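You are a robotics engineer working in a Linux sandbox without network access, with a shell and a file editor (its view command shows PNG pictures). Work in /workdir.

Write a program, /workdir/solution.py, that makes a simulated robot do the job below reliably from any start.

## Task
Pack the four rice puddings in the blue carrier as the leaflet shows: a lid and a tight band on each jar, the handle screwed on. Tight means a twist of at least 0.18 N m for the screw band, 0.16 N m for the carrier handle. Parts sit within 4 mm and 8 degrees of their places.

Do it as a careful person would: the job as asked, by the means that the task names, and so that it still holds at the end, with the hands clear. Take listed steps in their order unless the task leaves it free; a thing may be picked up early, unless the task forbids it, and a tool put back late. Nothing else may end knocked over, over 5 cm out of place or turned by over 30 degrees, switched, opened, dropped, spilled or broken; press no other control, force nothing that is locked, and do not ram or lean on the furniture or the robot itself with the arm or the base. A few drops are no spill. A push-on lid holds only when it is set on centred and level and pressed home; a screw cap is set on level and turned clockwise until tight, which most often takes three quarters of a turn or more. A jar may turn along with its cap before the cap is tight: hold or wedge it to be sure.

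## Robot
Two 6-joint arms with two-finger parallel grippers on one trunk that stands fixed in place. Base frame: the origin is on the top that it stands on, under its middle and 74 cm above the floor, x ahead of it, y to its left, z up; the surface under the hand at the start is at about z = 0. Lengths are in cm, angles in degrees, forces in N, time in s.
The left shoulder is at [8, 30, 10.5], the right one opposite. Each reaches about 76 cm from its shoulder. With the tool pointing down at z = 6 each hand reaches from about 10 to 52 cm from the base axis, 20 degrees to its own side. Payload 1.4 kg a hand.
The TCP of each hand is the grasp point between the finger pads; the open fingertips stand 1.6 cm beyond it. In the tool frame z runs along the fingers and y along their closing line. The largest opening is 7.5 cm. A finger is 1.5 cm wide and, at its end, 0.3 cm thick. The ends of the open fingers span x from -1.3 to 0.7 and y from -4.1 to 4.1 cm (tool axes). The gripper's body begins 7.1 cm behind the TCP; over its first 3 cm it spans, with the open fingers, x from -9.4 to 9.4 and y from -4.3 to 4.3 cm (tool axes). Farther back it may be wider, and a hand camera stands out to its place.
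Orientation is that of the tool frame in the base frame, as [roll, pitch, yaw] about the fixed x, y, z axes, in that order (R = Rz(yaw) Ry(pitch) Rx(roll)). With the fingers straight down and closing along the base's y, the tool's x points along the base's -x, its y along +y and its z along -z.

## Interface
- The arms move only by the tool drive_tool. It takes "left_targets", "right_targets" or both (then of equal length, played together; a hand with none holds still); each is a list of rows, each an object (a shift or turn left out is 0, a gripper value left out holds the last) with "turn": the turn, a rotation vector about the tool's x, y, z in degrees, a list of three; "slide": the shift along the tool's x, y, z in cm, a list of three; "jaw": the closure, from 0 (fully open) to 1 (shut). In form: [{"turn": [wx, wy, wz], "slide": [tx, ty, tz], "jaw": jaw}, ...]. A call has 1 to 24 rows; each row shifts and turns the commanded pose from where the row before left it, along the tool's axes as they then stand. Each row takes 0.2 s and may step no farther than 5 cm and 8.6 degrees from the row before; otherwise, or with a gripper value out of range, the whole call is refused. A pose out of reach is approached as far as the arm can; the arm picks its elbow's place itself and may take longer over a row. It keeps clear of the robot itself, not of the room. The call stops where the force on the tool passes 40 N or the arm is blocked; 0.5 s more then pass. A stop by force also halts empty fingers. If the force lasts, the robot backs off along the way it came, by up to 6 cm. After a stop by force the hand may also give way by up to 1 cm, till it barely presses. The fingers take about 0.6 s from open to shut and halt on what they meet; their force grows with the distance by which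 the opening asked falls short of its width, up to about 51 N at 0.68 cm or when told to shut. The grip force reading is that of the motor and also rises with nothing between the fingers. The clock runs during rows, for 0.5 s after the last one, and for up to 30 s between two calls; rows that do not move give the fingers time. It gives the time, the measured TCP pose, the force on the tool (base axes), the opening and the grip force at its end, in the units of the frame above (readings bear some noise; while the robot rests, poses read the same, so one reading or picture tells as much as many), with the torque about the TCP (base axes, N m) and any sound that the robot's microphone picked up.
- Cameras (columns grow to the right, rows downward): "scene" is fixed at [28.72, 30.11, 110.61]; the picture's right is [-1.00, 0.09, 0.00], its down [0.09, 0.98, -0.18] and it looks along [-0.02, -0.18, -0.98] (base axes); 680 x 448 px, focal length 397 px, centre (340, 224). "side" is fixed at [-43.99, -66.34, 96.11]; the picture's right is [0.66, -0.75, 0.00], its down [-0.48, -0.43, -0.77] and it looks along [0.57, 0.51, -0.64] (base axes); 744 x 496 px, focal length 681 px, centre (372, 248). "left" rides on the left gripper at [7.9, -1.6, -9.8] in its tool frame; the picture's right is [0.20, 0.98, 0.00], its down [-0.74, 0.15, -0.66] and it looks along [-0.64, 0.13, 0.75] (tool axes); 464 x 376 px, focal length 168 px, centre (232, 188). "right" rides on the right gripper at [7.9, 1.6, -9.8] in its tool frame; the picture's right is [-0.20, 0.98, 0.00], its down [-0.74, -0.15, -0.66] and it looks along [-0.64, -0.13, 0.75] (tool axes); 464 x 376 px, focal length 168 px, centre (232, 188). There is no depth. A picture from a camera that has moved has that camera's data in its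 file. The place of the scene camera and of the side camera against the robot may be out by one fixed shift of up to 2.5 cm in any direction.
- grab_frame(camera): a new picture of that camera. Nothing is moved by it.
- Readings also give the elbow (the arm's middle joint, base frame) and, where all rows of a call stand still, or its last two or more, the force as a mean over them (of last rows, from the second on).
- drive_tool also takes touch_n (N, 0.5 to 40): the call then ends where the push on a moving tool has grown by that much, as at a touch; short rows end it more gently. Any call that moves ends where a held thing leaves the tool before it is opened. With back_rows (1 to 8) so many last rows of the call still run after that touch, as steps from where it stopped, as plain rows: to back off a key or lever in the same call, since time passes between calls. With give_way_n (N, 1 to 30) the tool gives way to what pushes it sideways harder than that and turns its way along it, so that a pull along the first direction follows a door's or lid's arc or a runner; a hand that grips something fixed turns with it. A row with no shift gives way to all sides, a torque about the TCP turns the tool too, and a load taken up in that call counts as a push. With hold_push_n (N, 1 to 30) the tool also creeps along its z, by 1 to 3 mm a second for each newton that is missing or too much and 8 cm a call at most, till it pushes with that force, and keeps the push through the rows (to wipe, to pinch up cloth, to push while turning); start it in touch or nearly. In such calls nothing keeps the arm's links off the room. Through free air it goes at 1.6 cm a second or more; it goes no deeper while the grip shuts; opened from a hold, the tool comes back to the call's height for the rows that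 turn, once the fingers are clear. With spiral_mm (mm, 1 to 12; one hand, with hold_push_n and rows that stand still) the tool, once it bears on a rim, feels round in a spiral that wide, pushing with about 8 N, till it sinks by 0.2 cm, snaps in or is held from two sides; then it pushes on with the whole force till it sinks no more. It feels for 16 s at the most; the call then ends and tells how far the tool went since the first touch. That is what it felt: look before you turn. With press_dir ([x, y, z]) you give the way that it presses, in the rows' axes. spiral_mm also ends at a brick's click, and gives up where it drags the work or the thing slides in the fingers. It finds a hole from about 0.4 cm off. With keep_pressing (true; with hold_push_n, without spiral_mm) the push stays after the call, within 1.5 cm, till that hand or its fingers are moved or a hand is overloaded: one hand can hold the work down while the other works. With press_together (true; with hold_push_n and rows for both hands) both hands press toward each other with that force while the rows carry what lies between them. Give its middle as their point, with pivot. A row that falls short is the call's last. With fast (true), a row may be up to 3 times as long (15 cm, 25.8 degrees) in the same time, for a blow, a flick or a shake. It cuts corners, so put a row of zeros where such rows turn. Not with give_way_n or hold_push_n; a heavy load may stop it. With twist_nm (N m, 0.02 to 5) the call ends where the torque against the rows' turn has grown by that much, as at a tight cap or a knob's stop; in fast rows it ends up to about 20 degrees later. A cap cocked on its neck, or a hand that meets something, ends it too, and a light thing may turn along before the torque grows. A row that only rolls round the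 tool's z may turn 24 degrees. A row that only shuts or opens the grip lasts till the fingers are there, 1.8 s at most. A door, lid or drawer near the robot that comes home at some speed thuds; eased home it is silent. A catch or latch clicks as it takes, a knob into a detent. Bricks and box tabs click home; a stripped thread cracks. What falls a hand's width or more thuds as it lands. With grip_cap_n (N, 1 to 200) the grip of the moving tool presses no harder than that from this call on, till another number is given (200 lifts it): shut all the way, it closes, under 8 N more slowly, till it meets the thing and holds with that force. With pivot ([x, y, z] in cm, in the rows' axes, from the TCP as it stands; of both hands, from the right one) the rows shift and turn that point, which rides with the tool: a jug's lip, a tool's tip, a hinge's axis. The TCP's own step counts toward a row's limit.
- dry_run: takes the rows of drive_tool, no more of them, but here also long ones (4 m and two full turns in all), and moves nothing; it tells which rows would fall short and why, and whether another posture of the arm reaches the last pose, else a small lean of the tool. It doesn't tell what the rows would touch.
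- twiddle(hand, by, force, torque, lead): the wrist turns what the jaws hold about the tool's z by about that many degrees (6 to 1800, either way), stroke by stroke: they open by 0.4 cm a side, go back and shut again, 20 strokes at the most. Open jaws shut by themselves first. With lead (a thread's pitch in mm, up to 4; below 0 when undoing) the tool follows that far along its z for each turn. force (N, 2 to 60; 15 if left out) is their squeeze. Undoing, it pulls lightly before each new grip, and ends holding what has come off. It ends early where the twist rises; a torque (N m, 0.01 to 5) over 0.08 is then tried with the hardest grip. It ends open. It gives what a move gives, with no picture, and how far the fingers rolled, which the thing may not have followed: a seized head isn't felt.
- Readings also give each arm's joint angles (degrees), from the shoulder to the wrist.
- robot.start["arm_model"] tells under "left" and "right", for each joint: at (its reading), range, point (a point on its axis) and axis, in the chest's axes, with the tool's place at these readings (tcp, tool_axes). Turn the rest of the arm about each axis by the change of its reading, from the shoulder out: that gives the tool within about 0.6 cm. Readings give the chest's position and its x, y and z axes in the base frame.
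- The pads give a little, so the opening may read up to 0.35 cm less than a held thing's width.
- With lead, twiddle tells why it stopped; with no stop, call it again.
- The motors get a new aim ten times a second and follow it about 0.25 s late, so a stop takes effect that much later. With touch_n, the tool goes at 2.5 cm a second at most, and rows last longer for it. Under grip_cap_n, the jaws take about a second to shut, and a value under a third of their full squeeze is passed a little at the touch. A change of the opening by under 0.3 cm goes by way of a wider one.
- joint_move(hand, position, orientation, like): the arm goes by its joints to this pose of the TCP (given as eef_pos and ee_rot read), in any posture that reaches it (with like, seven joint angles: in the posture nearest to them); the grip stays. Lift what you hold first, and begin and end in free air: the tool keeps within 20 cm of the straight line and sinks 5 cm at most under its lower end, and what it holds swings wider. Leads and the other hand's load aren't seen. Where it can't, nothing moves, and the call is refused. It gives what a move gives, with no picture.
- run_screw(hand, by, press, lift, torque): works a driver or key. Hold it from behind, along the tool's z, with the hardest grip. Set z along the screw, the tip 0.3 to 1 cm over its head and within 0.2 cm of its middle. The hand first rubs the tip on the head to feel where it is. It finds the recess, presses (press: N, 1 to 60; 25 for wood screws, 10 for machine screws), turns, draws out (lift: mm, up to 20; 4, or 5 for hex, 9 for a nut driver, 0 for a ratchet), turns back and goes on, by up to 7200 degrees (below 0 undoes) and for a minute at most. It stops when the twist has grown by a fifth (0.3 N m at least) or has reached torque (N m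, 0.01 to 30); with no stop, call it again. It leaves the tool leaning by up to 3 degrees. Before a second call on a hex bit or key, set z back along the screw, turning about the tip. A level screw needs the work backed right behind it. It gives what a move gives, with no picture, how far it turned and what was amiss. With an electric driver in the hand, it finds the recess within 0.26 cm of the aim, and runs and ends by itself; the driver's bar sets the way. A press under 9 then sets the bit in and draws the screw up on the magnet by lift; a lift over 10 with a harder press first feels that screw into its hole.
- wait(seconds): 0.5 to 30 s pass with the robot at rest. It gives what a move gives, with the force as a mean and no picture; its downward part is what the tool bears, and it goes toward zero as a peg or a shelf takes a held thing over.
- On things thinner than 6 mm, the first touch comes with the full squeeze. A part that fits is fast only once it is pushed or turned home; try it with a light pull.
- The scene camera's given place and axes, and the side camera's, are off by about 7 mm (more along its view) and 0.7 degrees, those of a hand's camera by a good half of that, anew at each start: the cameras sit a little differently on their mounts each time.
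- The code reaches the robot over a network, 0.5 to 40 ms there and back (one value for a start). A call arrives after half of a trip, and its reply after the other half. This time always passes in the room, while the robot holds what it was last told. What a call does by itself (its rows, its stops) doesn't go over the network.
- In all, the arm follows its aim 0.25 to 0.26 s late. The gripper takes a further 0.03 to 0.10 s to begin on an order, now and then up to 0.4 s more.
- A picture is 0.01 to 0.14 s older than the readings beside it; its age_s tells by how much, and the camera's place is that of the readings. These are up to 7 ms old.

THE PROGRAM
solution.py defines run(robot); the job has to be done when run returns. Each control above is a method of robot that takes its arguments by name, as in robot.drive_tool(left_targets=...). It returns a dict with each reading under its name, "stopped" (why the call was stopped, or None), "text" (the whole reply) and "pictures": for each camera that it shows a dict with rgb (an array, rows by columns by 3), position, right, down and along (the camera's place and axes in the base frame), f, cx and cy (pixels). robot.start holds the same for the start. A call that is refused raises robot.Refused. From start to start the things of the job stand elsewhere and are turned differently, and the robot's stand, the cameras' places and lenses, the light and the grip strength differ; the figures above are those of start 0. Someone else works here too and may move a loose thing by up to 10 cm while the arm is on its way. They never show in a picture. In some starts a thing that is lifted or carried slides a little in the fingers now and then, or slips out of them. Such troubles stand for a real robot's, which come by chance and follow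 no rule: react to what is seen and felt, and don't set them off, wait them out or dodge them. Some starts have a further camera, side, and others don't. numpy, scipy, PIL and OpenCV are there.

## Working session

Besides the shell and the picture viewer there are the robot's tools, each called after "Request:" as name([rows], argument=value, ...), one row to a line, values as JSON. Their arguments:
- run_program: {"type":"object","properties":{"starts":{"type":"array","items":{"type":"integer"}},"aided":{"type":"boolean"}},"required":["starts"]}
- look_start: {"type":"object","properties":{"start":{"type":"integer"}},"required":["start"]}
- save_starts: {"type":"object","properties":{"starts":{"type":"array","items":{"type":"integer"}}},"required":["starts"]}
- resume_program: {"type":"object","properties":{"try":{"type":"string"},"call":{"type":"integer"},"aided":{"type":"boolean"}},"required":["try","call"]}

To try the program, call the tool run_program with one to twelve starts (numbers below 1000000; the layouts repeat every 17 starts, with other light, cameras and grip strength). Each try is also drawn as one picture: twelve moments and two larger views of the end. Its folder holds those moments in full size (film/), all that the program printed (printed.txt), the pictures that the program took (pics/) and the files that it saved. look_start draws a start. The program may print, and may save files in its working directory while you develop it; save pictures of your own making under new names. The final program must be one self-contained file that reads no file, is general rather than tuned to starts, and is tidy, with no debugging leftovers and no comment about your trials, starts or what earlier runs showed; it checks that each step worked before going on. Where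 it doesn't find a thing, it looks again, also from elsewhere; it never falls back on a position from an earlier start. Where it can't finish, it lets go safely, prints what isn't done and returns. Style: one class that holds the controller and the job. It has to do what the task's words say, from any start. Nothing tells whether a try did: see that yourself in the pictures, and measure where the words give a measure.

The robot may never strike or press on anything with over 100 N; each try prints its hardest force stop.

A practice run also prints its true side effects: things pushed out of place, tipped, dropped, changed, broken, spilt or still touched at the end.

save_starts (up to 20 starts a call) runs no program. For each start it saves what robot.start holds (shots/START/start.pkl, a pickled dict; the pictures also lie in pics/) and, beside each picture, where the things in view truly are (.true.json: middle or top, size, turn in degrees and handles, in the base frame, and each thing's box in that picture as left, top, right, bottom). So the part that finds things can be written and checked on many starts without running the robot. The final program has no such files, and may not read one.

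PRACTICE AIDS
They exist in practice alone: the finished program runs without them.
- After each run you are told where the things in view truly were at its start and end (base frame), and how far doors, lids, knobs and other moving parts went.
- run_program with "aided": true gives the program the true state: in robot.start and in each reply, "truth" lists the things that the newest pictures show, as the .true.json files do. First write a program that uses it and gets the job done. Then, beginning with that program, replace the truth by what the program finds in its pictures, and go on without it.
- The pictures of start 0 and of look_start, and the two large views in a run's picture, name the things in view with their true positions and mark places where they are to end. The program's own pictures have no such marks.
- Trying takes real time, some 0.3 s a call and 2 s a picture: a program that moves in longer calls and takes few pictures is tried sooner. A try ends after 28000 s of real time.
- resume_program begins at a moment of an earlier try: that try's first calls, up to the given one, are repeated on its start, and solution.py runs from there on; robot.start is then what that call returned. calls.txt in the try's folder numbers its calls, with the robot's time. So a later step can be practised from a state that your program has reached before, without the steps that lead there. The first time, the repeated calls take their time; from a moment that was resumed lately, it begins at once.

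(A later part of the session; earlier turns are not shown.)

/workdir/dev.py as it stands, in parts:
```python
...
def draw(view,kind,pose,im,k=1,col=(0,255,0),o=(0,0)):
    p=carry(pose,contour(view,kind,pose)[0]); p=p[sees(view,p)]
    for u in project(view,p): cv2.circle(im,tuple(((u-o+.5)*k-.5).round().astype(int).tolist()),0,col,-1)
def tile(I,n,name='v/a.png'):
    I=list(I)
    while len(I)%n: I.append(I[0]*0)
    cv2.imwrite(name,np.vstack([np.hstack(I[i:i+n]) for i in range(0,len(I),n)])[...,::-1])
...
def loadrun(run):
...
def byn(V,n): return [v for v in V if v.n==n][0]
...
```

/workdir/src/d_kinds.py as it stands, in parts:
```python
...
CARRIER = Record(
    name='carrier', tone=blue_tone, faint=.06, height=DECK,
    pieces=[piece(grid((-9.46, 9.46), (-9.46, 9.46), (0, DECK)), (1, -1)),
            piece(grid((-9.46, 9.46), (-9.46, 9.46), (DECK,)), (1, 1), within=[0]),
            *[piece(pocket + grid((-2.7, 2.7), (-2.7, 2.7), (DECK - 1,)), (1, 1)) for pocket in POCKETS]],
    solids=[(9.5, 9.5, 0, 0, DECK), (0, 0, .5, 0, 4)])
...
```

Request:
run_program(starts=[0,1,2,3,5,7,11,12,13,14,15,16], aided=true)

```text
start 0: the program crashed; ended at 829 s after 579 calls; force stops 0; side effects: jar handle is still touched; picture: runs/013_start0/film.png
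truly, at the start (base frame, cm): jar carrier middle [30.3, 11.9, 2.0], turned 25.0 degrees; pudding jar middle [21.5, 51.1, 4.3], turned 44.0 degrees; pudding jar lid middle [45.8, -11.0, 2.1], turned 97.0 degrees; pudding jar middle [41.8, 41.2, 4.3], turned 89.0 degrees; pudding jar lid middle [43.7, -23.9, 2.1], turned 23.0 degrees; pudding jar middle [32.7, 53.4, 4.3], turned 130.0 degrees; pudding jar lid middle [48.0, 9.4, 1.1], turned 31.0 degrees; pudding jar middle [38.8, 31.4, 4.3], turned 103.0 degrees; pudding jar lid middle [20.6, -6.1, 1.8], turned -106.0 degrees; screw band middle [35.2, -6.1, 1.8], turned 111.0 degrees; screw band middle [53.9, -14.0, 0.8], turned -3.0 degrees; screw band middle [29.4, -23.3, 1.8], turned -87.0 degrees; screw band middle [16.1, -20.0, 0.8], turned 177.0 degrees; carrier handle middle [36.1, -38.2, 1.7], turned 2.0 degrees; pudding board middle [33.4, 43.4, 0.5], turned -112.0 degrees; lid board middle [35.5, -16.0, 1.0], turned -90.0 degrees
truly, at the end (base frame, cm): jar carrier middle [30.3, 11.9, 2.0], turned 25.0 degrees; pudding jar middle [32.5, 18.0, 4.3], turned -65.0 degrees; pudding jar lid middle [27.9, 5.8, 8.1], turned 126.0 degrees; pudding jar middle [24.2, 14.1, 4.3], turned 26.0 degrees; pudding jar lid middle [24.2, 14.1, 8.1], turned 84.0 degrees; pudding jar middle [36.4, 9.6, 4.3], turned 26.0 degrees; pudding jar lid middle [36.5, 9.6, 8.1], turned 41.0 degrees; pudding jar middle [28.0, 5.8, 4.3], turned 25.0 degrees; pudding jar lid middle [32.5, 18.0, 8.1], turned 9.0 degrees; screw band middle [28.0, 5.8, 7.4], turned 52.0 degrees; screw band middle [24.2, 14.1, 7.4], turned -127.0 degrees; screw band middle [36.4, 9.6, 7.4], turned -150.0 degrees; screw band middle [32.5, 18.0, 7.4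], turned 176.0 degrees; carrier handle middle [30.9, 11.7, 11.9], turned 175.0 degrees; pudding board middle [33.4, 43.4, 0.5], turned -112.0 degrees; lid board middle [35.5, -16.0, 1.0], turned -90.0 degrees
Looking again: the lid has slipped out.
Looking again: the fingers missed the band.
Looking again: no lid is seen within reach.
Looking again: no lid is seen within reach.
Looking again: the carrier is not where it was.
Looking again: there is no way to set the handle down as it is held.
Looking again: there is no way to set the handle down as it is held.
real 924 cpu 65
Traceback (most recent call last):
  File "solution.py", line 1472, in run
    try: job.run()
         ~~~~~~~^^
  File "solution.py", line 1372, in run
    self.clear_hands()
    ~~~~~~~~~~~~~~~~^^
  File "solution.py", line 1351, in clear_hands
    self.set_aside(arm)
    ~~~~~~~~~~~~~~^^^^^
  File "solution.py", line 1272, in set_aside
    self.put(arm, None, poses[costs.argmin()])
    ~~~~~~~~^^^^^^^^^^^^^^^^^^^^^^^^^^^^^^^^^^
  File "solution.py", line 1243, in put
    raise RuntimeError(f'there is no way to set the {kind.name} down as it is held')
RuntimeError: there is no way to set the handle down as it is held

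start 1: the program ran to its end; ended at 1359 s after 887 calls; force stops 0; side effects: none; picture: runs/013_start1/film.png
truly, at the start (base frame, cm): jar carrier middle [40.5, 5.9, 2.0], turned 8.0 degrees; pudding jar middle [35.6, 44.1, 4.3], turned 66.0 degrees; pudding jar lid middle [48.4, -9.5, 1.1], turned -29.0 degrees; pudding jar middle [18.2, 21.3, 3.8], turned 98.0 degrees; pudding jar lid middle [18.4, 0.1, 1.1], turned 30.0 degrees; pudding jar middle [19.9, 32.6, 4.0], turned 55.0 degrees; pudding jar lid middle [39.9, -42.5, 1.1], turned -117.0 degrees; pudding jar middle [51.4, 38.6, 4.0], turned -16.0 degrees; pudding jar lid middle [30.7, -10.4, 1.1], turned 92.0 degrees; screw band middle [46.0, -26.0, 1.8], turned 90.0 degrees; screw band middle [38.9, -12.2, 1.6], turned 172.0 degrees; screw band middle [54.4, -24.1, 0.8], turned 113.0 degrees; screw band middle [23.4, -34.9, 1.8], turned -115.0 degrees; carrier handle middle [22.2, -10.2, 6.1], turned -152.0 degrees; pudding board middle [35.6, 33.0, 0.5], turned -93.0 degrees; lid board middle [35.5, -26.0, 1.0], turned -90.0 degrees
truly, at the end (base frame, cm): jar carrier middle [40.5, 5.9, 2.0], turned 8.0 degrees; pudding jar middle [45.7, 1.9, 4.3], turned -81.0 degrees; pudding jar lid middle [45.7, 2.0, 8.1], turned -7.0 degrees; pudding jar middle [44.4, 11.0, 4.3], turned 99.0 degrees; pudding jar lid middle [35.4, 9.7, 8.1], turned 6.0 degrees; pudding jar middle [35.4, 9.7, 4.3], turned -172.0 degrees; pudding jar lid middle [36.5, 0.6, 8.1], turned -54.0 degrees; pudding jar middle [36.5, 0.7, 4.3], turned -80.0 degrees; pudding jar lid middle [44.4, 11.1, 8.1], turned 131.0 degrees; screw band middle [46.0, -26.0, 1.8], turned 90.0 degrees; screw band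 middle [23.0, 2.1, 0.8], turned 115.0 degrees; screw band middle [54.4, -24.1, 0.8], turned 113.0 degrees; screw band middle [36.5, 0.7, 7.4], turned -116.0 degrees; carrier handle middle [40.5, 5.9, 8.9], turned -122.0 degrees; pudding board middle [35.6, 33.0, 0.5], turned -93.0 degrees; napkin middle [34.5, -57.9, 2.1], its own corners [[37.2, -50.3, 0.1], [42.2, -58.4, 0.1], [32.9, -69.1, 0.1], [26.0, -62.7, 0.1]], 27% lying open
Looking again: the jar does not go into its place.
Looking again: the lid does not go into its place.
Looking again: the band does not go into its place.
Looking again: no lid is seen within reach.
Looking again: no lid is seen within reach.
Looking again: the band does not go into its place.
Looking again: the band does not go into its place.
Not done: 1 of 4 lids.
Not done: 3 of 4 bands.
real 1773 cpu 92

start 2: the program ran to its end; ended at 849 s after 533 calls; force stops 0; side effects: none; picture: runs/013_start2/film.png
truly, at the start (base frame, cm): jar carrier middle [40.6, 10.7, 2.0], turned -12.0 degrees; pudding jar middle [29.2, 56.4, 4.0], turned -43.0 degrees; pudding jar lid middle [37.9, -9.3, 2.1], turned -112.0 degrees; pudding jar middle [37.1, 29.5, 4.3], turned 57.0 degrees; pudding jar lid middle [17.2, -3.7, 1.1], turned -179.0 degrees; pudding jar middle [25.6, 45.9, 4.3], turned 178.0 degrees; pudding jar lid middle [27.4, -23.9, 2.1], turned 142.0 degrees; pudding jar middle [23.8, 21.2, 3.3], turned 24.0 degrees; pudding jar lid middle [45.5, -16.2, 2.1], turned -25.0 degrees; screw band middle [55.3, -15.5, 0.8], turned -15.0 degrees; screw band middle [31.2, -33.3, 0.8], turned -158.0 degrees; screw band middle [47.5, -24.8, 1.8], turned 118.0 degrees; screw band middle [20.0, 10.9, 0.8],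 turned 107.0 degrees; carrier handle middle [16.3, -18.5, 6.1], turned -56.0 degrees; pudding board middle [35.5, 42.0, 0.5], turned -90.0 degrees; lid board middle [35.5, -16.0, 1.0], turned -90.0 degrees
truly, at the end (base frame, cm): jar carrier middle [40.6, 10.7, 2.0], turned -13.0 degrees; pudding jar middle [44.1, 5.2, 4.3], turned -100.0 degrees; pudding jar lid middle [44.1, 5.2, 8.1], turned -83.0 degrees; pudding jar middle [48.7, 24.2, 2.6], turned -98.0 degrees; pudding jar lid middle [35.0, 7.2, 8.1], turned -149.0 degrees; pudding jar middle [35.1, 7.2, 4.3], turned 169.0 degrees; pudding jar lid middle [46.1, 14.2, 8.1], turned -168.0 degrees; pudding jar middle [46.1, 14.2, 4.3], turned 79.0 degrees; pudding jar lid middle [45.5, -16.2, 2.1], turned -25.0 degrees; screw band middle [46.1, 14.2, 7.4], turned -51.0 degrees; screw band middle [31.2, -33.3, 0.8], turned -158.0 degrees; screw band middle [35.1, 7.2, 7.4], turned -17.0 degrees; screw band middle [44.1, 5.2, 7.4], turned 29.0 degrees; carrier handle middle [40.6, 10.7, 8.9], turned -4.0 degrees; napkin middle [34.5, -47.9, 2.1], its own corners [[37.2, -40.3, 0.1], [42.2, -48.4, 0.1], [32.9, -59.1, 0.1], [26.0, -52.7, 0.1]], 27% lying open; pudding board middle [35.5, 42.0, 0.5], turned -90.0 degrees
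Looking again: the jar has slipped out.
Looking again: no jar is seen within reach.
Looking again: no jar is seen within reach.
Not done: 1 of 4 jars.
Not done: 1 of 4 lids.
Not done: 1 of 4 bands.
real 953 cpu 65

start 3: the program ran to its end; ended at 1106 s after 738 calls; force stops 0; side effects: none; picture: runs/013_start3/film.png
truly, at the start (base frame, cm): jar carrier middle [36.7, 3.5, 2.0], turned -97.0 degrees; pudding jar middle [47.2, 31.4, 4.3], turned -89.0 degrees; pudding jar lid middle [39.0, -15.0, 2.1], turned -167.0 degrees; pudding jar middle [28.7, 43.8, 4.3], turned -26.0 degrees; pudding jar lid middle [33.8, -22.3, 2.1], turned 54.0 degrees; pudding jar middle [38.3, 18.7, 4.1], turned 39.0 degrees; pudding jar lid middle [34.6, -31.3, 2.1], turned 69.0 degrees; pudding jar middle [48.6, 43.1, 4.3], turned -42.0 degrees; pudding jar lid middle [21.9, -4.8, 1.1], turned -179.0 degrees; screw band middle [47.8, -27.0, 1.8], turned -171.0 degrees; screw band middle [44.5, -40.0, 1.8], turned 111.0 degrees; screw band middle [26.3, -37.1, 1.8], turned 122.0 degrees; screw band middle [24.7, -26.5, 1.8], turned 86.0 degrees; carrier handle middle [16.3, -18.6, 1.6], turned 175.0 degrees; pudding board middle [34.3, 33.3, 0.5], turned -94.0 degrees; lid board middle [35.1, -27.3, 1.0], turned -94.0 degrees
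truly, at the end (base frame, cm): jar carrier middle [36.7, 3.4, 2.0], turned -97.0 degrees; pudding jar middle [40.7, -1.7, 4.3], turned -96.0 degrees; pudding jar lid middle [32.8, 8.6, 8.1], turned -143.0 degrees; pudding jar middle [31.5, -0.5, 4.3], turned -98.0 degrees; pudding jar lid middle [40.6, -1.8, 8.1], turned 82.0 degrees; pudding jar middle [32.8, 8.6, 4.3], turned 82.0 degrees; pudding jar lid middle [41.7, 7.4, 8.1], turned 123.0 degrees; pudding jar middle [41.8, 7.4, 4.3], turned -97.0 degrees; pudding jar lid middle [31.5, -0.5, 8.1], turned -165.0 degrees; screw band middle [40.7, -1.7, 7.4], turned 98.0 degrees; screw band middle [31.5, -0.5, 7.4], turned 85.0 degrees; screw band middle [32.8, 8.6, 7.4], turned 59.0 degrees; screw band middle [41.8, 7.4, 7.4], turned 19.0 degrees; carrier handle middle [36.7, 3.4, 8.9], turned 173.0 degrees; pudding board middle [34.3, 33.3, 0.5], turned -94.0 degrees; lid board middle [35.1, -27.3, 1.0], turned -94.0 degrees
Looking again: the fingers missed the handle.
Looking again: no lid is seen within reach.
Looking again: no lid is seen within reach.
Looking again: no jar is seen within reach.
Looking again: no jar is seen within reach.
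Looking again: no jar is seen within reach.
Looking again: no lid is seen within reach.
Not done: 1 of 4 jars.
Not done: 4 of 4 lids.
real 1422 cpu 86

start 5: the program ran to its end; ended at 1090 s after 692 calls; force stops 0; side effects: none; picture: runs/013_start5/film.png
truly, at the start (base frame, cm): jar carrier middle [41.1, 11.8, 2.0], turned 7.0 degrees; pudding jar middle [36.3, 39.5, 4.3], turned -9.0 degrees; pudding jar lid middle [29.3, -31.3, 1.1], turned -154.0 degrees; pudding jar middle [22.2, 46.9, 4.3], turned 172.0 degrees; pudding jar lid middle [37.2, -4.0, 2.1], turned 61.0 degrees; pudding jar middle [22.0, 38.9, 4.3], turned -123.0 degrees; pudding jar lid middle [15.7, 7.9, 1.1], turned 165.0 degrees; pudding jar middle [17.1, 29.7, 3.9], turned -153.0 degrees; pudding jar lid middle [21.2, -0.2, 1.1], turned 164.0 degrees; screw band middle [55.5, -13.9, 0.8], turned -117.0 degrees; screw band middle [24.9, 9.3, 0.8], turned -164.0 degrees; screw band middle [16.0, -11.7, 0.8], turned -159.0 degrees; screw band middle [34.9, -13.1, 1.8], turned 78.0 degrees; carrier handle middle [27.4, -4.3, 7.1], turned 179.0 degrees; pudding board middle [34.7, 39.0, 0.5], turned -99.0 degrees; lid board middle [35.5, -16.0, 1.0], turned -90.0 degrees
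truly, at the end (base frame, cm): jar carrier middle [41.1, 11.8, 2.0], turned 7.0 degrees; pudding jar middle [46.3, 7.8, 4.3], turned 8.0 degrees; pudding jar lid middle [36.0, 15.8, 8.1], turned -118.0 degrees; pudding jar middle [37.1, 6.7, 4.3], turned -175.0 degrees; pudding jar lid middle [37.1, 6.7, 8.1], turned 61.0 degrees; pudding jar middle [45.1, 16.9, 4.3], turned -172.0 degrees; pudding jar lid middle [7.2, 8.2, 1.1], turned 169.0 degrees; pudding jar middle [35.9, 15.8, 4.3], turned -82.0 degrees; pudding jar lid middle [45.0, 16.9, 8.1], turned -174.0 degrees; screw band middle [55.5, -13.9, 0.8], turned -117.0 degrees; screw band middle [45.1, 16.9, 7.4], turned 114.0 degrees; screw band middle [37.1, 6.7, 7.4], turned 144.0 degrees; screw band middle [35.9, 15.8, 7.4], turned 42.0 degrees; carrier handle middle [41.1, 11.8, 8.9], turned -140.0 degrees; napkin middle [34.5, -47.9, 2.1], its own corners [[37.2, -40.3, 0.1], [42.2, -48.4, 0.1], [32.9, -59.1, 0.1], [26.0, -52.7, 0.1]], 27% lying open; pudding board middle [34.7, 39.0, 0.5], turned -99.0 degrees
Looking again: the fingers missed the jar.
Looking again: the lid is not where it was.
Looking again: no lid is seen within reach.
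Looking again: no lid is seen within reach.
Looking again: the band does not go into its place.
Not done: 2 of 4 lids.
Not done: 1 of 4 bands.
real 1414 cpu 73

start 7: the program ran to its end; ended at 1037 s after 695 calls; force stops 0; side effects: none; picture: runs/013_start7/film.png
truly, at the start (base frame, cm): jar carrier middle [38.2, 21.4, 2.0], turned -62.0 degrees; pudding jar middle [22.8, 64.6, 4.3], turned 39.0 degrees; pudding jar lid middle [34.8, -21.4, 1.1], turned 101.0 degrees; pudding jar middle [21.0, 50.7, 4.3], turned 118.0 degrees; pudding jar lid middle [47.9, -11.1, 2.1], turned 71.0 degrees; pudding jar middle [37.2, 49.7, 4.3], turned 32.0 degrees; pudding jar lid middle [20.9, 19.5, 1.1], turned 27.0 degrees; pudding jar middle [15.7, 43.4, 3.8], turned -25.0 degrees; pudding jar lid middle [42.7, -20.0, 1.7], turned -128.0 degrees; screw band middle [26.9, -18.9, 1.8], turned 168.0 degrees; screw band middle [16.5, -3.9, 0.8], turned 110.0 degrees; screw band middle [20.5, 10.9, 0.8], turned -110.0 degrees; screw band middle [19.1, -13.4, 1.3], turned -95.0 degrees; carrier handle middle [37.6, -10.9, 7.1], turned 5.0 degrees; napkin middle [34.5, -37.9, 2.1], its own corners [[37.2, -30.3, 0.1], [42.2, -38.4, 0.1], [32.9, -49.1, 0.1], [26.0, -42.7, 0.1]], 27% lying open; pudding carrier leaflet middle [62.9, 20.7, 13.3], turned -91.0 degrees
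truly, at the end (base frame, cm): jar carrier middle [38.2, 21.4, 2.0], turned -61.0 degrees; pudding jar middle [40.1, 27.6, 4.3], turned 29.0 degrees; pudding jar lid middle [36.3, 15.2, 8.1], turned 136.0 degrees; pudding jar middle [36.3, 15.2, 4.3], turned 29.0 degrees; pudding jar lid middle [44.4, 19.5, 8.1], turned 99.0 degrees; pudding jar middle [44.4, 19.5, 4.3], turned 31.0 degrees; pudding jar lid middle [40.1, 27.7, 8.1], turned 19.0 degrees; pudding jar middle [31.9, 23.3, 4.3], turned -151.0 degrees; pudding jar lid middle [31.9, 23.2, 8.1], turned -23.0 degrees; screw band middle [36.3, 15.2, 7.4], turned 103.0 degrees; screw band middle [44.4, 19.5, 7.4], turned 60.0 degrees; screw band middle [40.1, 27.6, 7.4], turned -155.0 degrees; screw band middle [31.9, 23.3, 7.4], turned -129.0 degrees; carrier handle middle [33.8, 19.7, 4.4], turned -48.0 degrees; daisy pitcher middle [22.5, -49.8, 6.0], turned -90.0 degrees; napkin middle [34.5, -37.9, 2.1], its own corners [[37.2, -30.3, 0.1], [42.2, -38.4, 0.1], [32.9, -49.1, 0.1], [26.0, -42.7, 0.1]], 27% lying open
truly, parts that move: left lid clip turns from 0 (shut) to 70 (open) degrees: 70 at the start, 70 to 70 on the way, 70 at the end
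Looking again: the lid is not where it was.
Looking again: the lid does not go into its place.
Looking again: the fingers missed the handle.
Looking again: no lid is seen within reach.
Looking again: no handle is seen within reach.
Looking again: no handle is seen within reach.
Not done: 3 of 4 lids.
Not done: 1 of 1 handles.
real 1454 cpu 62

start 11: the program crashed; ended at 712 s after 456 calls; force stops 0; side effects: jar handle is still touched; picture: runs/013_start11/film.png
truly, at the start (base frame, cm): jar carrier middle [35.5, 3.0, 2.0], turned -90.0 degrees; pudding jar middle [20.7, 11.4, 3.3], turned -116.0 degrees; pudding jar lid middle [48.9, -13.2, 2.1], turned -19.0 degrees; pudding jar middle [29.6, 46.9, 3.9], turned 93.0 degrees; pudding jar lid middle [55.3, -24.5, 1.1], turned 129.0 degrees; pudding jar middle [18.7, 37.2, 3.8], turned 144.0 degrees; pudding jar lid middle [39.1, -13.1, 2.1], turned 66.0 degrees; pudding jar middle [30.3, 23.6, 4.3], turned 8.0 degrees; pudding jar lid middle [17.4, -9.8, 1.1], turned -64.0 degrees; screw band middle [33.2, -30.4, 1.8], turned 60.0 degrees; screw band middle [15.6, -21.8, 0.8], turned -147.0 degrees; screw band middle [30.6, -15.3, 1.8], turned 88.0 degrees; screw band middle [24.2, -36.5, 1.8], turned -53.0 degrees; carrier handle middle [41.3, -47.1, 1.7], turned 4.0 degrees; pudding board middle [35.5, 32.0, 0.5], turned -90.0 degrees; lid board middle [35.5, -26.0, 1.0], turned -90.0 degrees
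truly, at the end (base frame, cm): jar carrier middle [35.5, 3.0, 2.0], turned -90.0 degrees; pudding jar middle [30.8, 7.6, 4.3], turned -90.0 degrees; pudding jar lid middle [30.9, -1.6, 8.1], turned 9.0 degrees; pudding jar middle [40.1, 7.6, 4.3], turned 91.0 degrees; pudding jar lid middle [40.0, -1.7, 8.1], turned 160.0 degrees; pudding jar middle [30.9, -1.6, 4.3], turned 91.0 degrees; pudding jar lid middle [40.1, 7.6, 8.1], turned 91.0 degrees; pudding jar middle [40.1, -1.6, 4.3], turned 1.0 degrees; pudding jar lid middle [30.8, 7.6, 8.1], turned -40.0 degrees; screw band middle [40.1, -1.6, 7.4], turned -9.0 degrees; screw band middle [40.1, 7.6, 7.4], turned -145.0 degrees; screw band middle [30.9, -1.6, 7.4], turned 16.0 degrees; screw band middle [30.8, 7.6, 7.4], turned -34.0 degrees; carrier handle middle [35.8, 3.1, 12.2], turned -121.0 degrees; pudding carrier leaflet middle [63.0, 3.0, 13.3], turned -90.0 degrees; pudding board middle [35.5, 32.0, 0.5], turned -90.0 degrees
Looking again: the carrier is not where it was.
Looking again: there is no way to set the handle down as it is held.
Looking again: there is no way to set the handle down as it is held.
real 844 cpu 37
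Traceback (most recent call last):
  File "solution.py", line 1472, in run
    try: job.run()
         ~~~~~~~^^
  File "solution.py", line 1372, in run
    self.clear_hands()
    ~~~~~~~~~~~~~~~~^^
  File "solution.py", line 1351, in clear_hands
    self.set_aside(arm)
    ~~~~~~~~~~~~~~^^^^^
  File "solution.py", line 1272, in set_aside
    self.put(arm, None, poses[costs.argmin()])
    ~~~~~~~~^^^^^^^^^^^^^^^^^^^^^^^^^^^^^^^^^^
  File "solution.py", line 1243, in put
    raise RuntimeError(f'there is no way to set the {kind.name} down as it is held')
RuntimeError: there is no way to set the handle down as it is held

start 12: the program ran to its end; ended at 1514 s after 926 calls; force stops 0; side effects: none; picture: runs/013_start12/film.png
truly, at the start (base frame, cm): jar carrier middle [39.7, 4.6, 2.0], turned -175.0 degrees; pudding jar middle [26.3, 27.4, 4.3], turned -24.0 degrees; pudding jar lid middle [31.2, -10.2, 1.1], turned 6.0 degrees; pudding jar middle [28.1, 45.1, 4.3], turned -90.0 degrees; pudding jar lid middle [15.6, 4.6, 1.1], turned 122.0 degrees; pudding jar middle [40.6, 36.2, 4.3], turned -53.0 degrees; pudding jar lid middle [16.3, -15.3, 1.1], turned -138.0 degrees; pudding jar middle [45.1, 47.1, 3.9], turned -119.0 degrees; pudding jar lid middle [28.5, -35.9, 2.1], turned -99.0 degrees; screw band middle [34.5, -26.6, 1.8], turned 91.0 degrees; screw band middle [44.2, -40.8, 1.4], turned -146.0 degrees; screw band middle [19.6, -5.7, 0.8], turned 53.0 degrees; screw band middle [41.3, -18.1, 1.8], turned 13.0 degrees; carrier handle middle [36.0, -43.7, 6.1], turned 32.0 degrees; pudding board middle [36.5, 32.2, 0.5], turned -91.0 degrees; lid board middle [35.5, -26.0, 1.0], turned -90.0 degrees
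truly, at the end (base frame, cm): jar carrier middle [39.9, 4.2, 2.0], turned -173.0 degrees; pudding jar middle [24.3, 16.2, 2.6], turned 0.0 degrees; pudding jar lid middle [45.0, 0.3, 8.1], turned 26.0 degrees; pudding jar middle [36.0, -1.0, 4.3], turned -173.0 degrees; pudding jar lid middle [35.9, -1.0, 8.1], turned 85.0 degrees; pudding jar middle [43.9, 9.3, 4.3], turned -82.0 degrees; pudding jar lid middle [43.9, 9.3, 8.1], turned -92.0 degrees; pudding jar middle [45.0, 0.2, 4.3], turned -171.0 degrees; pudding jar lid middle [21.7, 6.4, 1.1], turned 17.0 degrees; screw band middle [36.0, -1.0, 7.4], turned 41.0 degrees; screw band middle [44.2, -40.8, 1.4], turned -146.0 degrees; screw band middle [43.9, 9.3, 7.4], turned 7.0 degrees; screw band middle [45.0, 0.2, 7.4], turned -72.0 degrees; carrier handle middle [39.9, 4.2, 8.9], turned 117.0 degrees; pudding board middle [36.5, 32.3, 0.5], turned -91.0 degrees; napkin middle [34.5, -57.9, 2.1], its own corners [[37.2, -50.3, 0.1], [42.2, -58.4, 0.1], [32.9, -69.1, 0.1], [26.0, -62.7, 0.1]], 27% lying open
Looking again: the jar does not go into its place.
Looking again: the jar has slipped out.
Looking again: the jar does not go into its place.
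Looking again: the jar does not go into its place.
Looking again: the band is not where it was.
Looking again: the lid does not go into its place.
Looking again: the lid does not go into its place.
Not done: 1 of 4 jars.
Not done: 2 of 4 lids.
Not done: 1 of 4 bands.
real 1953 cpu 116

start 13: the program ran to its end; ended at 760 s after 480 calls; force stops 0; side effects: none; picture: runs/013_start13/film.png
truly, at the start (base frame, cm): jar carrier middle [35.4, -8.1, 2.0], turned -91.0 degrees; pudding jar middle [31.6, 10.0, 4.3], turned 1.0 degrees; pudding jar lid middle [34.5, -53.1, 1.1], turned 2.0 degrees; pudding jar middle [52.1, 20.0, 3.8], turned 77.0 degrees; pudding jar lid middle [17.5, -31.1, 1.1], turned -20.0 degrees; pudding jar middle [41.1, 6.7, 3.9], turned -55.0 degrees; pudding jar lid middle [46.9, -27.6, 2.1], turned -128.0 degrees; pudding jar middle [20.2, 6.1, 3.3], turned -17.0 degrees; pudding jar lid middle [21.1, -19.4, 1.1], turned 171.0 degrees; screw band middle [48.8, -42.0, 1.8], turned 93.0 degrees; screw band middle [35.0, -27.0, 1.8], turned -154.0 degrees; screw band middle [32.0, -36.0, 1.8], turned 90.0 degrees; screw band middle [20.4, -43.6, 1.5], turned -69.0 degrees; carrier handle middle [41.9, -34.7, 7.1], turned -87.0 degrees; pudding board middle [35.5, 22.0, 0.5], turned -90.0 degrees; napkin middle [34.5, -67.9, 2.1], its own corners [[37.2, -60.3, 0.1], [42.2, -68.4, 0.1], [32.9, -79.1, 0.1], [26.0, -72.7, 0.1]], 27% lying open
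truly, at the end (base frame, cm): jar carrier middle [35.4, -8.1, 2.0], turned -91.0 degrees; pudding jar middle [40.0, -3.6, 4.3], turned -1.0 degrees; pudding jar lid middle [30.6, -12.5, 8.1], turned 77.0 degrees; pudding jar middle [52.1, 20.0, 3.8], turned 77.0 degrees; pudding jar lid middle [17.5, -31.1, 1.1], turned -20.0 degrees; pudding jar middle [30.6, -12.6, 4.3], turned -91.0 degrees; pudding jar lid middle [40.0, -3.5, 8.1], turned -70.0 degrees; pudding jar middle [16.3, -6.1, 3.3], turned -78.0 degrees; pudding jar lid middle [21.1, -19.4, 1.1], turned 171.0 degrees; screw band middle [48.8, -42.0, 1.8], turned 93.0 degrees; screw band middle [35.0, -27.0, 1.8], turned -154.0 degrees; screw band middle [30.6, -12.6, 7.4], turned 32.0 degrees; screw band middle [40.0, -3.6, 7.4], turned -125.0 degrees; carrier handle middle [35.4, -8.1, 8.9], turned -28.0 degrees; lid board middle [35.5, -36.0, 1.0], turned -90.0 degrees; pudding board middle [35.5, 22.0, 0.5], turned -90.0 degrees
Looking again: the carrier is not where it was.
Looking again: the carrier is not where it was.
Looking again: the carrier is not where it was.
Not done: 2 of 4 jars.
Not done: 2 of 4 lids.
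Not done: 2 of 4 bands.
real 824 cpu 73

start 14: the program ran to its end; ended at 791 s after 470 calls; force stops 0; side effects: none; picture: runs/013_start14/film.png
truly, at the start (base frame, cm): jar carrier middle [35.5, -7.0, 2.0], turned -90.0 degrees; pudding jar middle [33.7, 37.6, 3.8], turned -20.0 degrees; pudding jar lid middle [16.6, -34.8, 1.1], turned -115.0 degrees; pudding jar middle [51.9, 29.5, 3.8], turned -84.0 degrees; pudding jar lid middle [27.3, -21.7, 1.7], turned -145.0 degrees; pudding jar middle [27.6, 7.3, 3.9], turned -137.0 degrees; pudding jar lid middle [36.7, -21.1, 1.3], turned -77.0 degrees; pudding jar middle [25.8, 17.5, 4.3], turned 146.0 degrees; pudding jar lid middle [49.5, -5.5, 1.1], turned -97.0 degrees; screw band middle [49.2, -42.4, 1.8], turned -36.0 degrees; screw band middle [25.9, -46.6, 1.8], turned 11.0 degrees; screw band middle [19.3, -7.9, 0.8], turned -107.0 degrees; screw band middle [39.0, -42.9, 1.8], turned 21.0 degrees; carrier handle middle [52.6, -32.6, 6.1], turned -146.0 degrees; pudding board middle [35.1, 21.9, 0.5], turned -94.0 degrees; napkin middle [34.5, -67.9, 2.1], its own corners [[37.2, -60.3, 0.1], [42.2, -68.4, 0.1], [32.9, -79.1, 0.1], [26.0, -72.7, 0.1]], 27% lying open
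truly, at the end (base frame, cm): jar carrier middle [35.5, -7.0, 2.0], turned -90.0 degrees; pudding jar middle [30.9, -2.5, 4.3], turned -90.0 degrees; pudding jar lid middle [30.8, -2.5, 8.1], turned 71.0 degrees; pudding jar middle [40.1, -11.6, 4.3], turned -178.0 degrees; pudding jar lid middle [40.1, -11.6, 8.1], turned -168.0 degrees; pudding jar middle [40.1, -2.4, 4.3], turned -88.0 degrees; pudding jar lid middle [30.8, -11.6, 8.1], turned -88.0 degrees; pudding jar middle [30.9, -11.6, 4.3], turned 92.0 degrees; pudding jar lid middle [40.0, -2.4, 8.1], turned -124.0 degrees; screw band middle [40.1, -11.6, 7.4], turned -85.0 degrees; screw band middle [30.9, -11.6, 7.4], turned -13.0 degrees; screw band middle [30.8, -2.5, 7.4], turned 129.0 degrees; screw band middle [40.1, -2.4, 7.4], turned -14.0 degrees; carrier handle middle [35.5, -7.0, 8.9], turned -93.0 degrees; lid board middle [35.5, -36.0, 1.0], turned -90.0 degrees; pudding board middle [35.1, 21.9, 0.5], turned -94.0 degrees
real 923 cpu 36

start 15: the program ran to its end; ended at 1148 s after 775 calls; force stops 0; side effects: none; picture: runs/013_start15/film.png
truly, at the start (base frame, cm): jar carrier middle [36.5, 15.9, 2.0], turned -98.0 degrees; pudding jar middle [29.4, 47.5, 4.3], turned -142.0 degrees; pudding jar lid middle [29.4, -23.1, 2.1], turned -157.0 degrees; pudding jar middle [50.9, 41.4, 4.0], turned -92.0 degrees; pudding jar lid middle [31.3, -0.9, 1.3], turned -142.0 degrees; pudding jar middle [16.6, 23.4, 3.3], turned -148.0 degrees; pudding jar lid middle [19.4, -0.3, 1.1], turned 13.0 degrees; pudding jar middle [35.7, 33.6, 4.3], turned 17.0 degrees; pudding jar lid middle [19.1, 15.8, 1.1], turned -2.0 degrees; screw band middle [32.2, -33.9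, 0.8], turned -175.0 degrees; screw band middle [18.7, -22.1, 0.8], turned -91.0 degrees; screw band middle [16.0, -9.1, 0.8], turned 121.0 degrees; screw band middle [44.9, -23.8, 1.8], turned 70.0 degrees; carrier handle middle [36.6, -9.6, 7.1], turned -108.0 degrees; pudding board middle [35.5, 42.0, 0.5], turned -90.0 degrees; lid board middle [35.5, -16.0, 1.0], turned -90.0 degrees
truly, at the end (base frame, cm): jar carrier middle [36.6, 15.9, 2.0], turned -99.0 degrees; pudding jar middle [40.5, 10.7, 4.3], turned 172.0 degrees; pudding jar lid middle [15.5, 9.1, 1.1], turned -108.0 degrees; pudding jar middle [51.5, 35.5, 3.1], turned 171.0 degrees; pudding jar lid middle [41.8, 19.8, 8.1], turned -99.0 degrees; pudding jar middle [31.3, 12.0, 4.3], turned 172.0 degrees; pudding jar lid middle [31.3, 11.9, 8.1], turned 42.0 degrees; pudding jar middle [41.8, 19.8, 4.3], turned -7.0 degrees; pudding jar lid middle [40.4, 10.6, 8.1], turned 44.0 degrees; screw band middle [41.8, 19.8, 7.4], turned 179.0 degrees; screw band middle [18.7, -22.1, 0.8], turned -91.0 degrees; screw band middle [31.3, 12.0, 7.4], turned 56.0 degrees; screw band middle [40.5, 10.7, 7.4], turned 8.0 degrees; carrier handle middle [37.0, 11.9, 4.5], turned 169.0 degrees; pudding board middle [35.5, 42.0, 0.5], turned -90.0 degrees; napkin middle [34.5, -47.9, 2.1], its own corners [[37.2, -40.3, 0.1], [42.2, -48.4, 0.1], [32.9, -59.1, 0.1], [26.0, -52.7, 0.1]], 27% lying open
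Looking again: the jar has slipped out.
Looking again: the fingers missed the jar.
Looking again: the jar is not where it was.
Looking again: the lid is not where it was.
Looking again: the fingers missed the handle.
Looking again: the lid does not go into its place.
Looking again: the lid does not go into its place.
Looking again: there is no way to set the lid down as it is held.
Looking again: no handle is seen within reach.
Not done: 1 of 4 jars.
Not done: 4 of 4 lids.
Not done: 1 of 4 bands.
Not done: 1 of 1 handles.
real 1566 cpu 124

start 16: the program ran to its end; ended at 796 s after 486 calls; force stops 0; side effects: none; picture: runs/013_start16/film.png
truly, at the start (base frame, cm): jar carrier middle [19.7, 0.6, 2.0], turned -176.0 degrees; pudding jar middle [45.3, 29.2, 4.3], turned 137.0 degrees; pudding jar lid middle [43.5, -13.8, 2.1], turned -84.0 degrees; pudding jar middle [19.7, 22.7, 3.8], turned -105.0 degrees; pudding jar lid middle [47.9, 14.9, 1.1], turned -76.0 degrees; pudding jar middle [31.9, 33.0, 4.3], turned 38.0 degrees; pudding jar lid middle [17.5, -22.5, 1.1], turned 140.0 degrees; pudding jar middle [38.9, 43.5, 4.3], turned 125.0 degrees; pudding jar lid middle [33.2, -17.7, 2.1], turned -146.0 degrees; screw band middle [54.4, -24.1, 0.8], turned 78.0 degrees; screw band middle [33.2, -42.9, 0.8], turned -129.0 degrees; screw band middle [28.1, -27.6, 1.8], turned 45.0 degrees; screw band middle [42.7, -33.2, 1.8], turned -16.0 degrees; carrier handle middle [35.4, -30.1, 7.1], turned 0.0 degrees; pudding board middle [36.3, 35.2, 0.5], turned -91.0 degrees; lid board middle [35.5, -26.0, 1.0], turned -90.0 degrees
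truly, at the end (base frame, cm): jar carrier middle [19.7, 0.6, 2.0], turned -176.0 degrees; pudding jar middle [23.9, 5.4, 4.3], turned 94.0 degrees; pudding jar lid middle [14.7, 4.9, 8.1], turned -29.0 degrees; pudding jar middle [14.8, 4.9, 4.3], turned -174.0 degrees; pudding jar lid middle [24.6, -3.7, 8.1], turned -126.0 degrees; pudding jar middle [15.4, -4.3, 4.3], turned -87.0 degrees; pudding jar lid middle [15.3, -4.3, 8.1], turned 126.0 degrees; pudding jar middle [24.6, -3.7, 4.3], turned 5.0 degrees; pudding jar lid middle [23.9, 5.5, 8.1], turned -107.0 degrees; screw band middle [23.9, 5.4, 7.4], turned 29.0 degrees; screw band middle [24.6, -3.7, 7.4], turned -106.0 degrees; screw band middle [15.4, -4.3, 7.4], turned 40.0 degrees; screw band middle [14.8, 4.9, 7.4], turned -61.0 degrees; carrier handle middle [19.7, 0.6, 8.9], turned 67.0 degrees; pudding board middle [36.3, 35.2, 0.5], turned -91.0 degrees; napkin middle [34.5, -57.9, 2.1], its own corners [[37.2, -50.3, 0.1], [42.2, -58.4, 0.1], [32.9, -69.1, 0.1], [26.0, -62.7, 0.1]], 27% lying open
real 936 cpu 36
```

```bash
cd /workdir && grep -n "SETBACK\|PICK" runs/013_start1/log.txt | cut -c1-150; awk '/PICK/{buf=""} {buf=buf"\n"substr($0,1,150)} /does not go/{print buf; n++; if(n==2) exit}' runs/013_start1/log.txt | head -75
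```

```text
2:  89 #81 PICK jar left lean 28 cost 0.7 [34.8  44.78  1.06] seat 2 [44.91  2.56  1.  ] [ 21.   1.  31.  36.  20. -44.]
16: 137 #102 PICK jar left lean 20 cost 1.5 [18.06 21.9   0.58] seat 3 [43.55 11.69  1.  ] [-56. -44.  61.  56.  28. -63.]
30: 160 #123 PICK jar left lean 36 cost 1.7 [49.58 39.38  0.88] seat 0 [35.81  1.28  1.  ] [ 13.  37. -18.  55. -12.  24.]
43: 186 #143 PICK jar left lean 20 cost 4.4 [19.82 33.2   0.91] seat 1 [34.48 10.36  1.  ] [ 27. -54.  63.  59. -24.  64.]
50: 186 #149 PICK jar left lean 10 cost 8.0 [19.82 33.2   0.91] seat 1 [34.48 10.36  1.  ] [ 10. -49.  61.  56. -10.  48.]
57: 186 #155 PICK jar left lean -30 cost 8.1 [19.82 33.2   0.91] seat None [22. 15.  0.] [ 34.  -0.  40.  66. -14. -12.]
92: 278 #202 SETBACK RuntimeError('the jar does not go into its place')
113: 353 #258 PICK jar right lean 28 cost 0.7 [22.49 15.33  0.03] seat 1 [34.5  10.35  1.  ] [ 73.  32.  -8.  37. -13.  17.]
128: 398 #281 PICK lid left lean 18 cost 0.0 [17.64  0.53  0.  ] seat 1 [34.59 10.38  7.  ] [-68.   6.  29.  35.  -1.  -3.]
160: 475 #321 SETBACK RuntimeError('the lid does not go into its place')
172: 519 #365 PICK lid right lean 18 cost 0.1 [ 39.53 -42.     0.34] seat 0 [35.85  1.24  7.  ] [-19.  10.  25.  31.  -3.   0.]
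182: 546 #381 PICK lid left lean 18 cost 0.1 [25.07 27.04  1.02] seat 1 [34.5  10.31  7.  ] [-11. -22.  51.  43.   7. -27.]
209: 600 #416 PICK lid left lean 18 cost 0.1 [30.09 -9.89  0.03] seat 3 [43.54 11.63  7.  ] [-59.  38. -16.  48.  -1.  -0.]
221: 621 #435 PICK lid right lean 34 cost 0.5 [47.78 -8.88  0.02] seat 2 [44.86  2.48  7.  ] [29. 24. 10. 20. -9.  7.]
231: 642 #453 PICK band right lean 18 cost 0.4 [ 22.91 -34.47   1.01] seat 0 [35.75  1.13  6.7 ] [-11. -26.  55.  47. -15.  42.]
254: 716 #494 PICK band left lean 18 cost 0.6 [ 38.28 -11.94   0.86] seat 1 [34.53 10.36  6.7 ] [-48.  39. -13.  30.  -8. -20.]
285: 799 #534 SETBACK RuntimeError('the band does not go into its place')
303: 845 #578 SETBACK RuntimeError('no lid is seen within reach')
314: 882 #611 SETBACK RuntimeError('no lid is seen within reach')
325: 921 #644 PICK band left lean 26 cost 0.4 [22.13  2.69  0.  ] seat 1 [34.51 10.38  6.7 ] [-60.   0.  39.  23.   2.  -8.]
356:1003 #681 SETBACK RuntimeError('the band does not go into its place')
372:1050 #725 PICK band left lean 26 cost 0.4 [22.33 14.78 -0.  ] seat 1 [34.55 10.37  6.7 ] [-42. -22.  57.  27.  -4.   4.]
404:1131 #763 SETBACK RuntimeError('the band does not go into its place')
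420:1177 #807 PICK handle left lean 24 cost 0.0 [21.58 -9.76  0.  ] seat 0 [39.75  6.47  2.7 ] [-69.  21.  -8.  51.   1.  -7.]

 186 #155 PICK jar left lean -30 cost 8.1 [19.82 33.2   0.91] seat None [22. 15.  0.] [ 34.  -0.  40.  66. -14. -12.]
 192 #158   measure jar 0.73 n247 [ 0.04 -0.08  0.  ] tilt 14.5 TRUE d[-0.04  0.01 -0.1 ] z4.0 tilt 16 yaw 55.0
 197 #162   grip 5.19 49.6 [ 0.2  -0.09 -0.18]
 207 #167   hold 0.58 n271 [-0.24  0.01 -0.3 ] [-0.9 -4.2 -0.8] gap 5.15 tilt 5.6 TRUE d[ 0.15  0.08 -2.1 ] z3.3 tilt 1 yaw -134.0
 209 #168     low cmd 1.60 [0.12 0.1  2.2 ] F [-0.3, 1.1, 2.1]
 210 #169     low cmd 1.10 [0.11 0.11 2.14] F [-1.5, -1.5, 7.1]
 211 #170     low cmd 1.30 [0.12 0.09 2.09] F [-1.7, -0.8, 8.8]
 212 #171     low cmd 1.30 [0.13 0.08 2.05] F [-2.8, -1.6, 10.4]
 214 #172     low cmd -0.45 [0.69 0.56 1.84] F [-5.7, -3.4, 19.2]
 224 #174     stir [1.06 0.8  1.8 ] F [-4.1, -0.5, 16.3]
 224 #174   lower False
 225 #176   hold 0.56 n275 [-0.72  0.02 -0.4 ] [-0.8 -4.4 -1.8] gap 5.16 tilt 4.0 TRUE d[ 0.04 -0.14 -2.12] z3.3 tilt 0 yaw -134.0
 227 #177     low cmd 1.60 [0.96 0.86 1.93] F [1.9, 1.9, 5.0]
 228 #178     low cmd 1.10 [0.72 0.61 1.85] F [2.0, 3.5, 6.2]
 229 #179     low cmd 1.30 [0.57 0.56 1.86] F [3.6, 1.2, 6.9]
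 230 #180     low cmd 1.30 [0.47 0.43 1.87] F [2.0, 1.5, 7.6]
 232 #181     low cmd -0.45 [0.39 0.42 1.74] F [2.1, -0.4, 17.8]
 242 #183     stir [0.26 0.38 1.71] F [-0.8, 1.1, 19.0]
 242 #183   lower False
 244 #185   hold 0.60 n277 [-0.73  0.01 -0.9 ] [-0.2 -3.2 -1.7] gap 5.16 tilt 0.9 TRUE d[ 0.03  0.03 -1.39] z3.3 tilt 0 yaw -133.0
 245 #186     low cmd 1.60 [-0.3  -0.09  1.37] F [1.2, 1.9, 6.3]
 246 #187     low cmd 1.10 [-0.25 -0.05  1.35] F [-0.3, 2.5, 7.9]
 247 #188     low cmd 1.30 [-0.24 -0.07  1.36] F [-1.4, 1.5, 9.3]
 248 #189     low cmd 1.30 [-0.21 -0.08  1.33] F [-1.3, 1.1, 10.4]
 250 #190     low cmd -0.45 [-0.14  0.05  1.22] F [-2.3, -0.8, 20.3]
 259 #192     stir [-0.04  0.12  1.15] F [-2.9, -0.5, 17.4]
 259 #192   lower False
 261 #194   hold 0.60 n262 [-0.42 -0.01 -1.54] [ 0.2 -4.7 -2.1] gap 5.16 tilt 2.0 TRUE d[ 0.13  0.09 -0.59] z3.3 tilt 0 yaw -133.0
 262 #195     low cmd 1.60 [-0.35 -0.3   0.69] F [-0.4, 2.4, 1.7]
 263 #196     low cmd 1.10 [-0.33 -0.33  0.68] F [-0.7, 1.8, 5.0]
 264 #197     low cmd 0.68 [-0.31 -0.35  0.66] F [0.6, 1.2, 7.2]
 266 #198     low cmd 0.66 [-0.25 -0.29  0.67] F [-0.8, -1.7, 7.6]
 267 #199     low cmd -0.45 [-0.19 -0.21  0.57] F [-4.4, -2.2, 13.7]
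 277 #201     stir [0.17 0.08 0.51] F [-2.5, -2.3, 11.3]
 277 #201   lower False
 278 #202 SETBACK RuntimeError('the jar does not go into its place')

 398 #281 PICK lid left lean 18 cost 0.0 [17.64  0.53  0.  ] seat 1 [34.59 10.38  7.  ] [-68.   6.  29.  35.  -1.  -3.]
 406 #286   measure lid 0.78 n86 [ 0.07 -0.03  0.01] tilt 0.0 TRUE d[-0.09  0.06 -0.01] z1.1 tilt 0 yaw 30.0
 410 #289   grip 1.29 15.7 [ 0.   -0.02 -0.12]
 413 #293   hold 0.70 n52 [-0.06 -0.    0.01] [ 0.2 -0.6 -0. ] gap 1.29 tilt 0.8 TRUE d[-0.13  0.11  0.27] z10.3 tilt 0 yaw 61.0
 413 #293   carrier 0.65 n189 [-0.08 -0.39  0.  ] 0.1 [([40.5, 5.9, 2.0], 8.0)]
 414 #294     low cmd 1.50 [0.13 0.29 1.39] F [-0.7, 1.4, -1.7]
 416 #295     low cmd 1.00 [0.06 0.11 1.19] F [1.1, 0.3, 0.2]
 417 #296     low cmd 1.19 [ 0.02 -0.    1.14] F [0.4, -1.5, -0.4]
 418 #297     low cmd -0.45 [ 0.08 -0.05  0.34] F [2.0, -1.9, 5.9]
 428 #299     stir [ 0.15 -0.28  0.3 ] F [-0.5, 1.1, 3.7]
 428 #299   lower False
 429 #301   hold 0.80 n48 [0.06 0.   0.15] [ 0.  -0.2 -0.1] gap 1.28 tilt 0.6 TRUE d[-0.22 -0.26  0.16] z10.5 tilt 1 yaw 61.0
 429 #301   carrier 0.71 n168 [-0.08  0.13 -0.  ] -0.2 [([40.5, 5.9, 2.0], 8.0)]
 431 #302     low cmd 1.50 [-0.1  -0.11  1.3 ] F [2.2, -0.4, 0.3]
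 432 #303     low cmd 1.00 [-0.03 -0.12  1.02] F [0.9, 0.3, 0.9]
 433 #304     low cmd -0.45 [-0.07 -0.09  0.48] F [1.8, -0.8, 7.1]
 443 #306     stir [ 0.09 -0.16  0.43] F [-0.6, 0.8, 4.9]
 443 #306   lower False
 444 #308   hold 0.74 n50 [-0.09  0.    0.15] [ 0.3 -2.  -0.1] gap 1.28 tilt 2.2 TRUE d[-0.21 -0.2   0.12] z10.4 tilt 1 yaw 61.0
 444 #308   carrier 0.68 n182 [ 0.07 -0.09  0.  ] 0.2 [([40.5, 5.9, 2.0], 8.0)]
 446 #309     low cmd 1.50 [-0.07 -0.    1.56] F [-2.2, 0.5, -1.0]
 447 #310     low cmd 1.00 [ 0.05 -0.01  1.22] F [1.5, -0.9, 1.2]
 449 #311     low cmd -0.45 [ 0.06 -0.02  0.48] F [1.7, -0.6, 7.9]
 458 #313     stir [ 0.04 -0.13  0.46] F [0.4, -0.2, 3.7]
 458 #313   lower False
 460 #315   hold 0.77 n52 [-0.1 -0.   0.2] [ 0.5 -2.9 -0.1] gap 1.28 tilt 1.0 TRUE d[-0.13 -0.23  0.05] z10.3 tilt 3 yaw 62.0
 460 #315   carrier 0.81 n151 [-0.07  0.08 -0.  ] -0.3 [([40.5, 5.9, 2.0], 8.0)]
 461 #316     low cmd 1.50 [-0.11 -0.03  1.42] F [-1.3, 0.8, -1.6]
 462 #317     low cmd 1.00 [-0.01 -0.08  1.01] F [2.2, -1.6, 0.6]
 464 #318     low cmd -0.45 [ 0.07 -0.17  0.54] F [1.5, -0.9, 7.3]
 474 #320     stir [ 0.12 -0.18  0.47] F [-1.7, 2.0, 2.0]
 474 #320   lower False
 475 #321 SETBACK RuntimeError('the lid does not go into its place')
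```

```bash
cd /workdir && cat > t12.py <<'E'
from dev import *
run=sys.argv[1]; A,V=loadrun(run); I=[]
for n in map(int,sys.argv[2:]):
    v=byn(V,n); im=cv2.resize(v.image,None,fx=1.6,fy=1.6,interpolation=cv2.INTER_CUBIC); nxt=V[min([i for i,w in enumerate(V) if w is v][0]+1,len(V)-1)]
    for t in nxt.things:
        if t.kind is CARRIER or t.seat is not None: draw(v,t.kind,t.pose,im,1.6)
    I.append(im[::-1,::-1])
tile(I,2)
E
python t12.py 013_start1 293 301; sed -n 254,285p runs/013_start1/log.txt | cut -c1-150
```

```text
 716 #494 PICK band left lean 18 cost 0.6 [ 38.28 -11.94   0.86] seat 1 [34.53 10.36  6.7 ] [-48.  39. -13.  30.  -8. -20.]
 726 #499   measure band 0.80 n154 [-0.27  0.15 -0.02] tilt 18.9 TRUE d[ 0.15 -0.13 -0.  ] z1.6 tilt 18 yaw 172.0
 730 #503   grip 5.26 27.5 [0.27 0.07 0.08]
 735 #507   hold 0.77 n144 [-0.15 -0.   -0.16] [ 1.3  2.3 -0.1] gap 5.26 tilt 2.6 TRUE d[-0.09  0.02 -0.01] z9.7 tilt 4 yaw 172.0
 735 #507   carrier 0.67 n176 [ 0.04 -0.26  0.  ] 0.3 [([40.5, 5.9, 2.0], 8.0)]
 736 #508     low cmd 1.80 [-0.04 -0.11  1.64] F [1.1, -1.1, 0.5]
 737 #509     low cmd 1.30 [-0.01 -0.09  1.26] F [1.7, -0.4, -0.2]
 739 #510     low cmd -0.45 [ 0.14 -0.21  0.76] F [0.6, 0.4, 4.6]
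 749 #512     stir [ 0.27 -0.19  0.74] F [-0.6, 0.3, 4.9]
 749 #512   lower False
 750 #514   hold 0.81 n139 [-0.24 -0.   -0.15] [2.2 7.7 0.1] gap 5.25 tilt 4.8 TRUE d[-0.02 -0.31 -0.01] z10.5 tilt 5 yaw 172.0
 750 #514   carrier 0.66 n182 [-0.07 -0.1  -0.  ] 0.0 [([40.5, 5.9, 2.0], 8.0)]
 753 #515     low cmd 1.80 [-0.07 -0.06  1.78] F [1.3, -0.3, 0.0]
 754 #516     low cmd 1.30 [-0.02 -0.07  1.43] F [0.4, -0.5, 0.9]
 756 #517     low cmd -0.45 [ 0.32 -0.23  0.78] F [0.7, -0.7, 6.8]
 766 #519     stir [ 0.62 -0.66  0.77] F [-4.2, 3.2, 1.6]
 766 #519   lower False
 767 #521   hold 0.82 n138 [-0.31  0.01 -0.13] [ 2.6 11.8  0.2] gap 5.25 tilt 3.8 TRUE d[-0.06 -0.32 -0.  ] z10.4 tilt 4 yaw 172.0
 767 #521   carrier 0.63 n180 [ 0.11 -0.11  0.  ] -0.0 [([40.5, 5.9, 2.0], 8.0)]
 769 #522     low cmd 1.80 [ 0.05 -0.16  1.75] F [3.5, -1.6, -0.9]
 770 #523     low cmd 1.30 [ 0.04 -0.02  1.31] F [1.2, 0.4, -0.8]
 772 #524     low cmd -0.45 [0.02 0.01 0.79] F [-1.0, 0.1, 7.4]
 782 #526     stir [ 0.01 -0.03  0.77] F [-3.6, 3.2, 6.1]
 782 #526   lower False
 783 #528   hold 0.83 n134 [-0.37  0.02 -0.11] [ 2.8 14.8  0.2] gap 5.25 tilt 2.5 TRUE d[ 0.09 -0.51 -0.05] z10.2 tilt 3 yaw 171.0
 783 #528   carrier 0.61 n180 [ 0.06 -0.16  0.  ] -0.3 [([40.5, 5.9, 2.0], 8.0)]
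 785 #529     low cmd 1.80 [-0.01  0.03  1.82] F [1.3, -1.3, -0.5]
 786 #530     low cmd 1.30 [-0.07 -0.06  1.36] F [0.7, -0.7, -0.3]
 788 #531     low cmd -0.45 [ 0.6  -0.55  0.77] F [0.2, -0.4, 3.9]
 798 #533     stir [ 0.8  -0.78  0.79] F [0.2, -0.6, 4.0]
 798 #533   lower False
 799 #534 SETBACK RuntimeError('the band does not go into its place')
```

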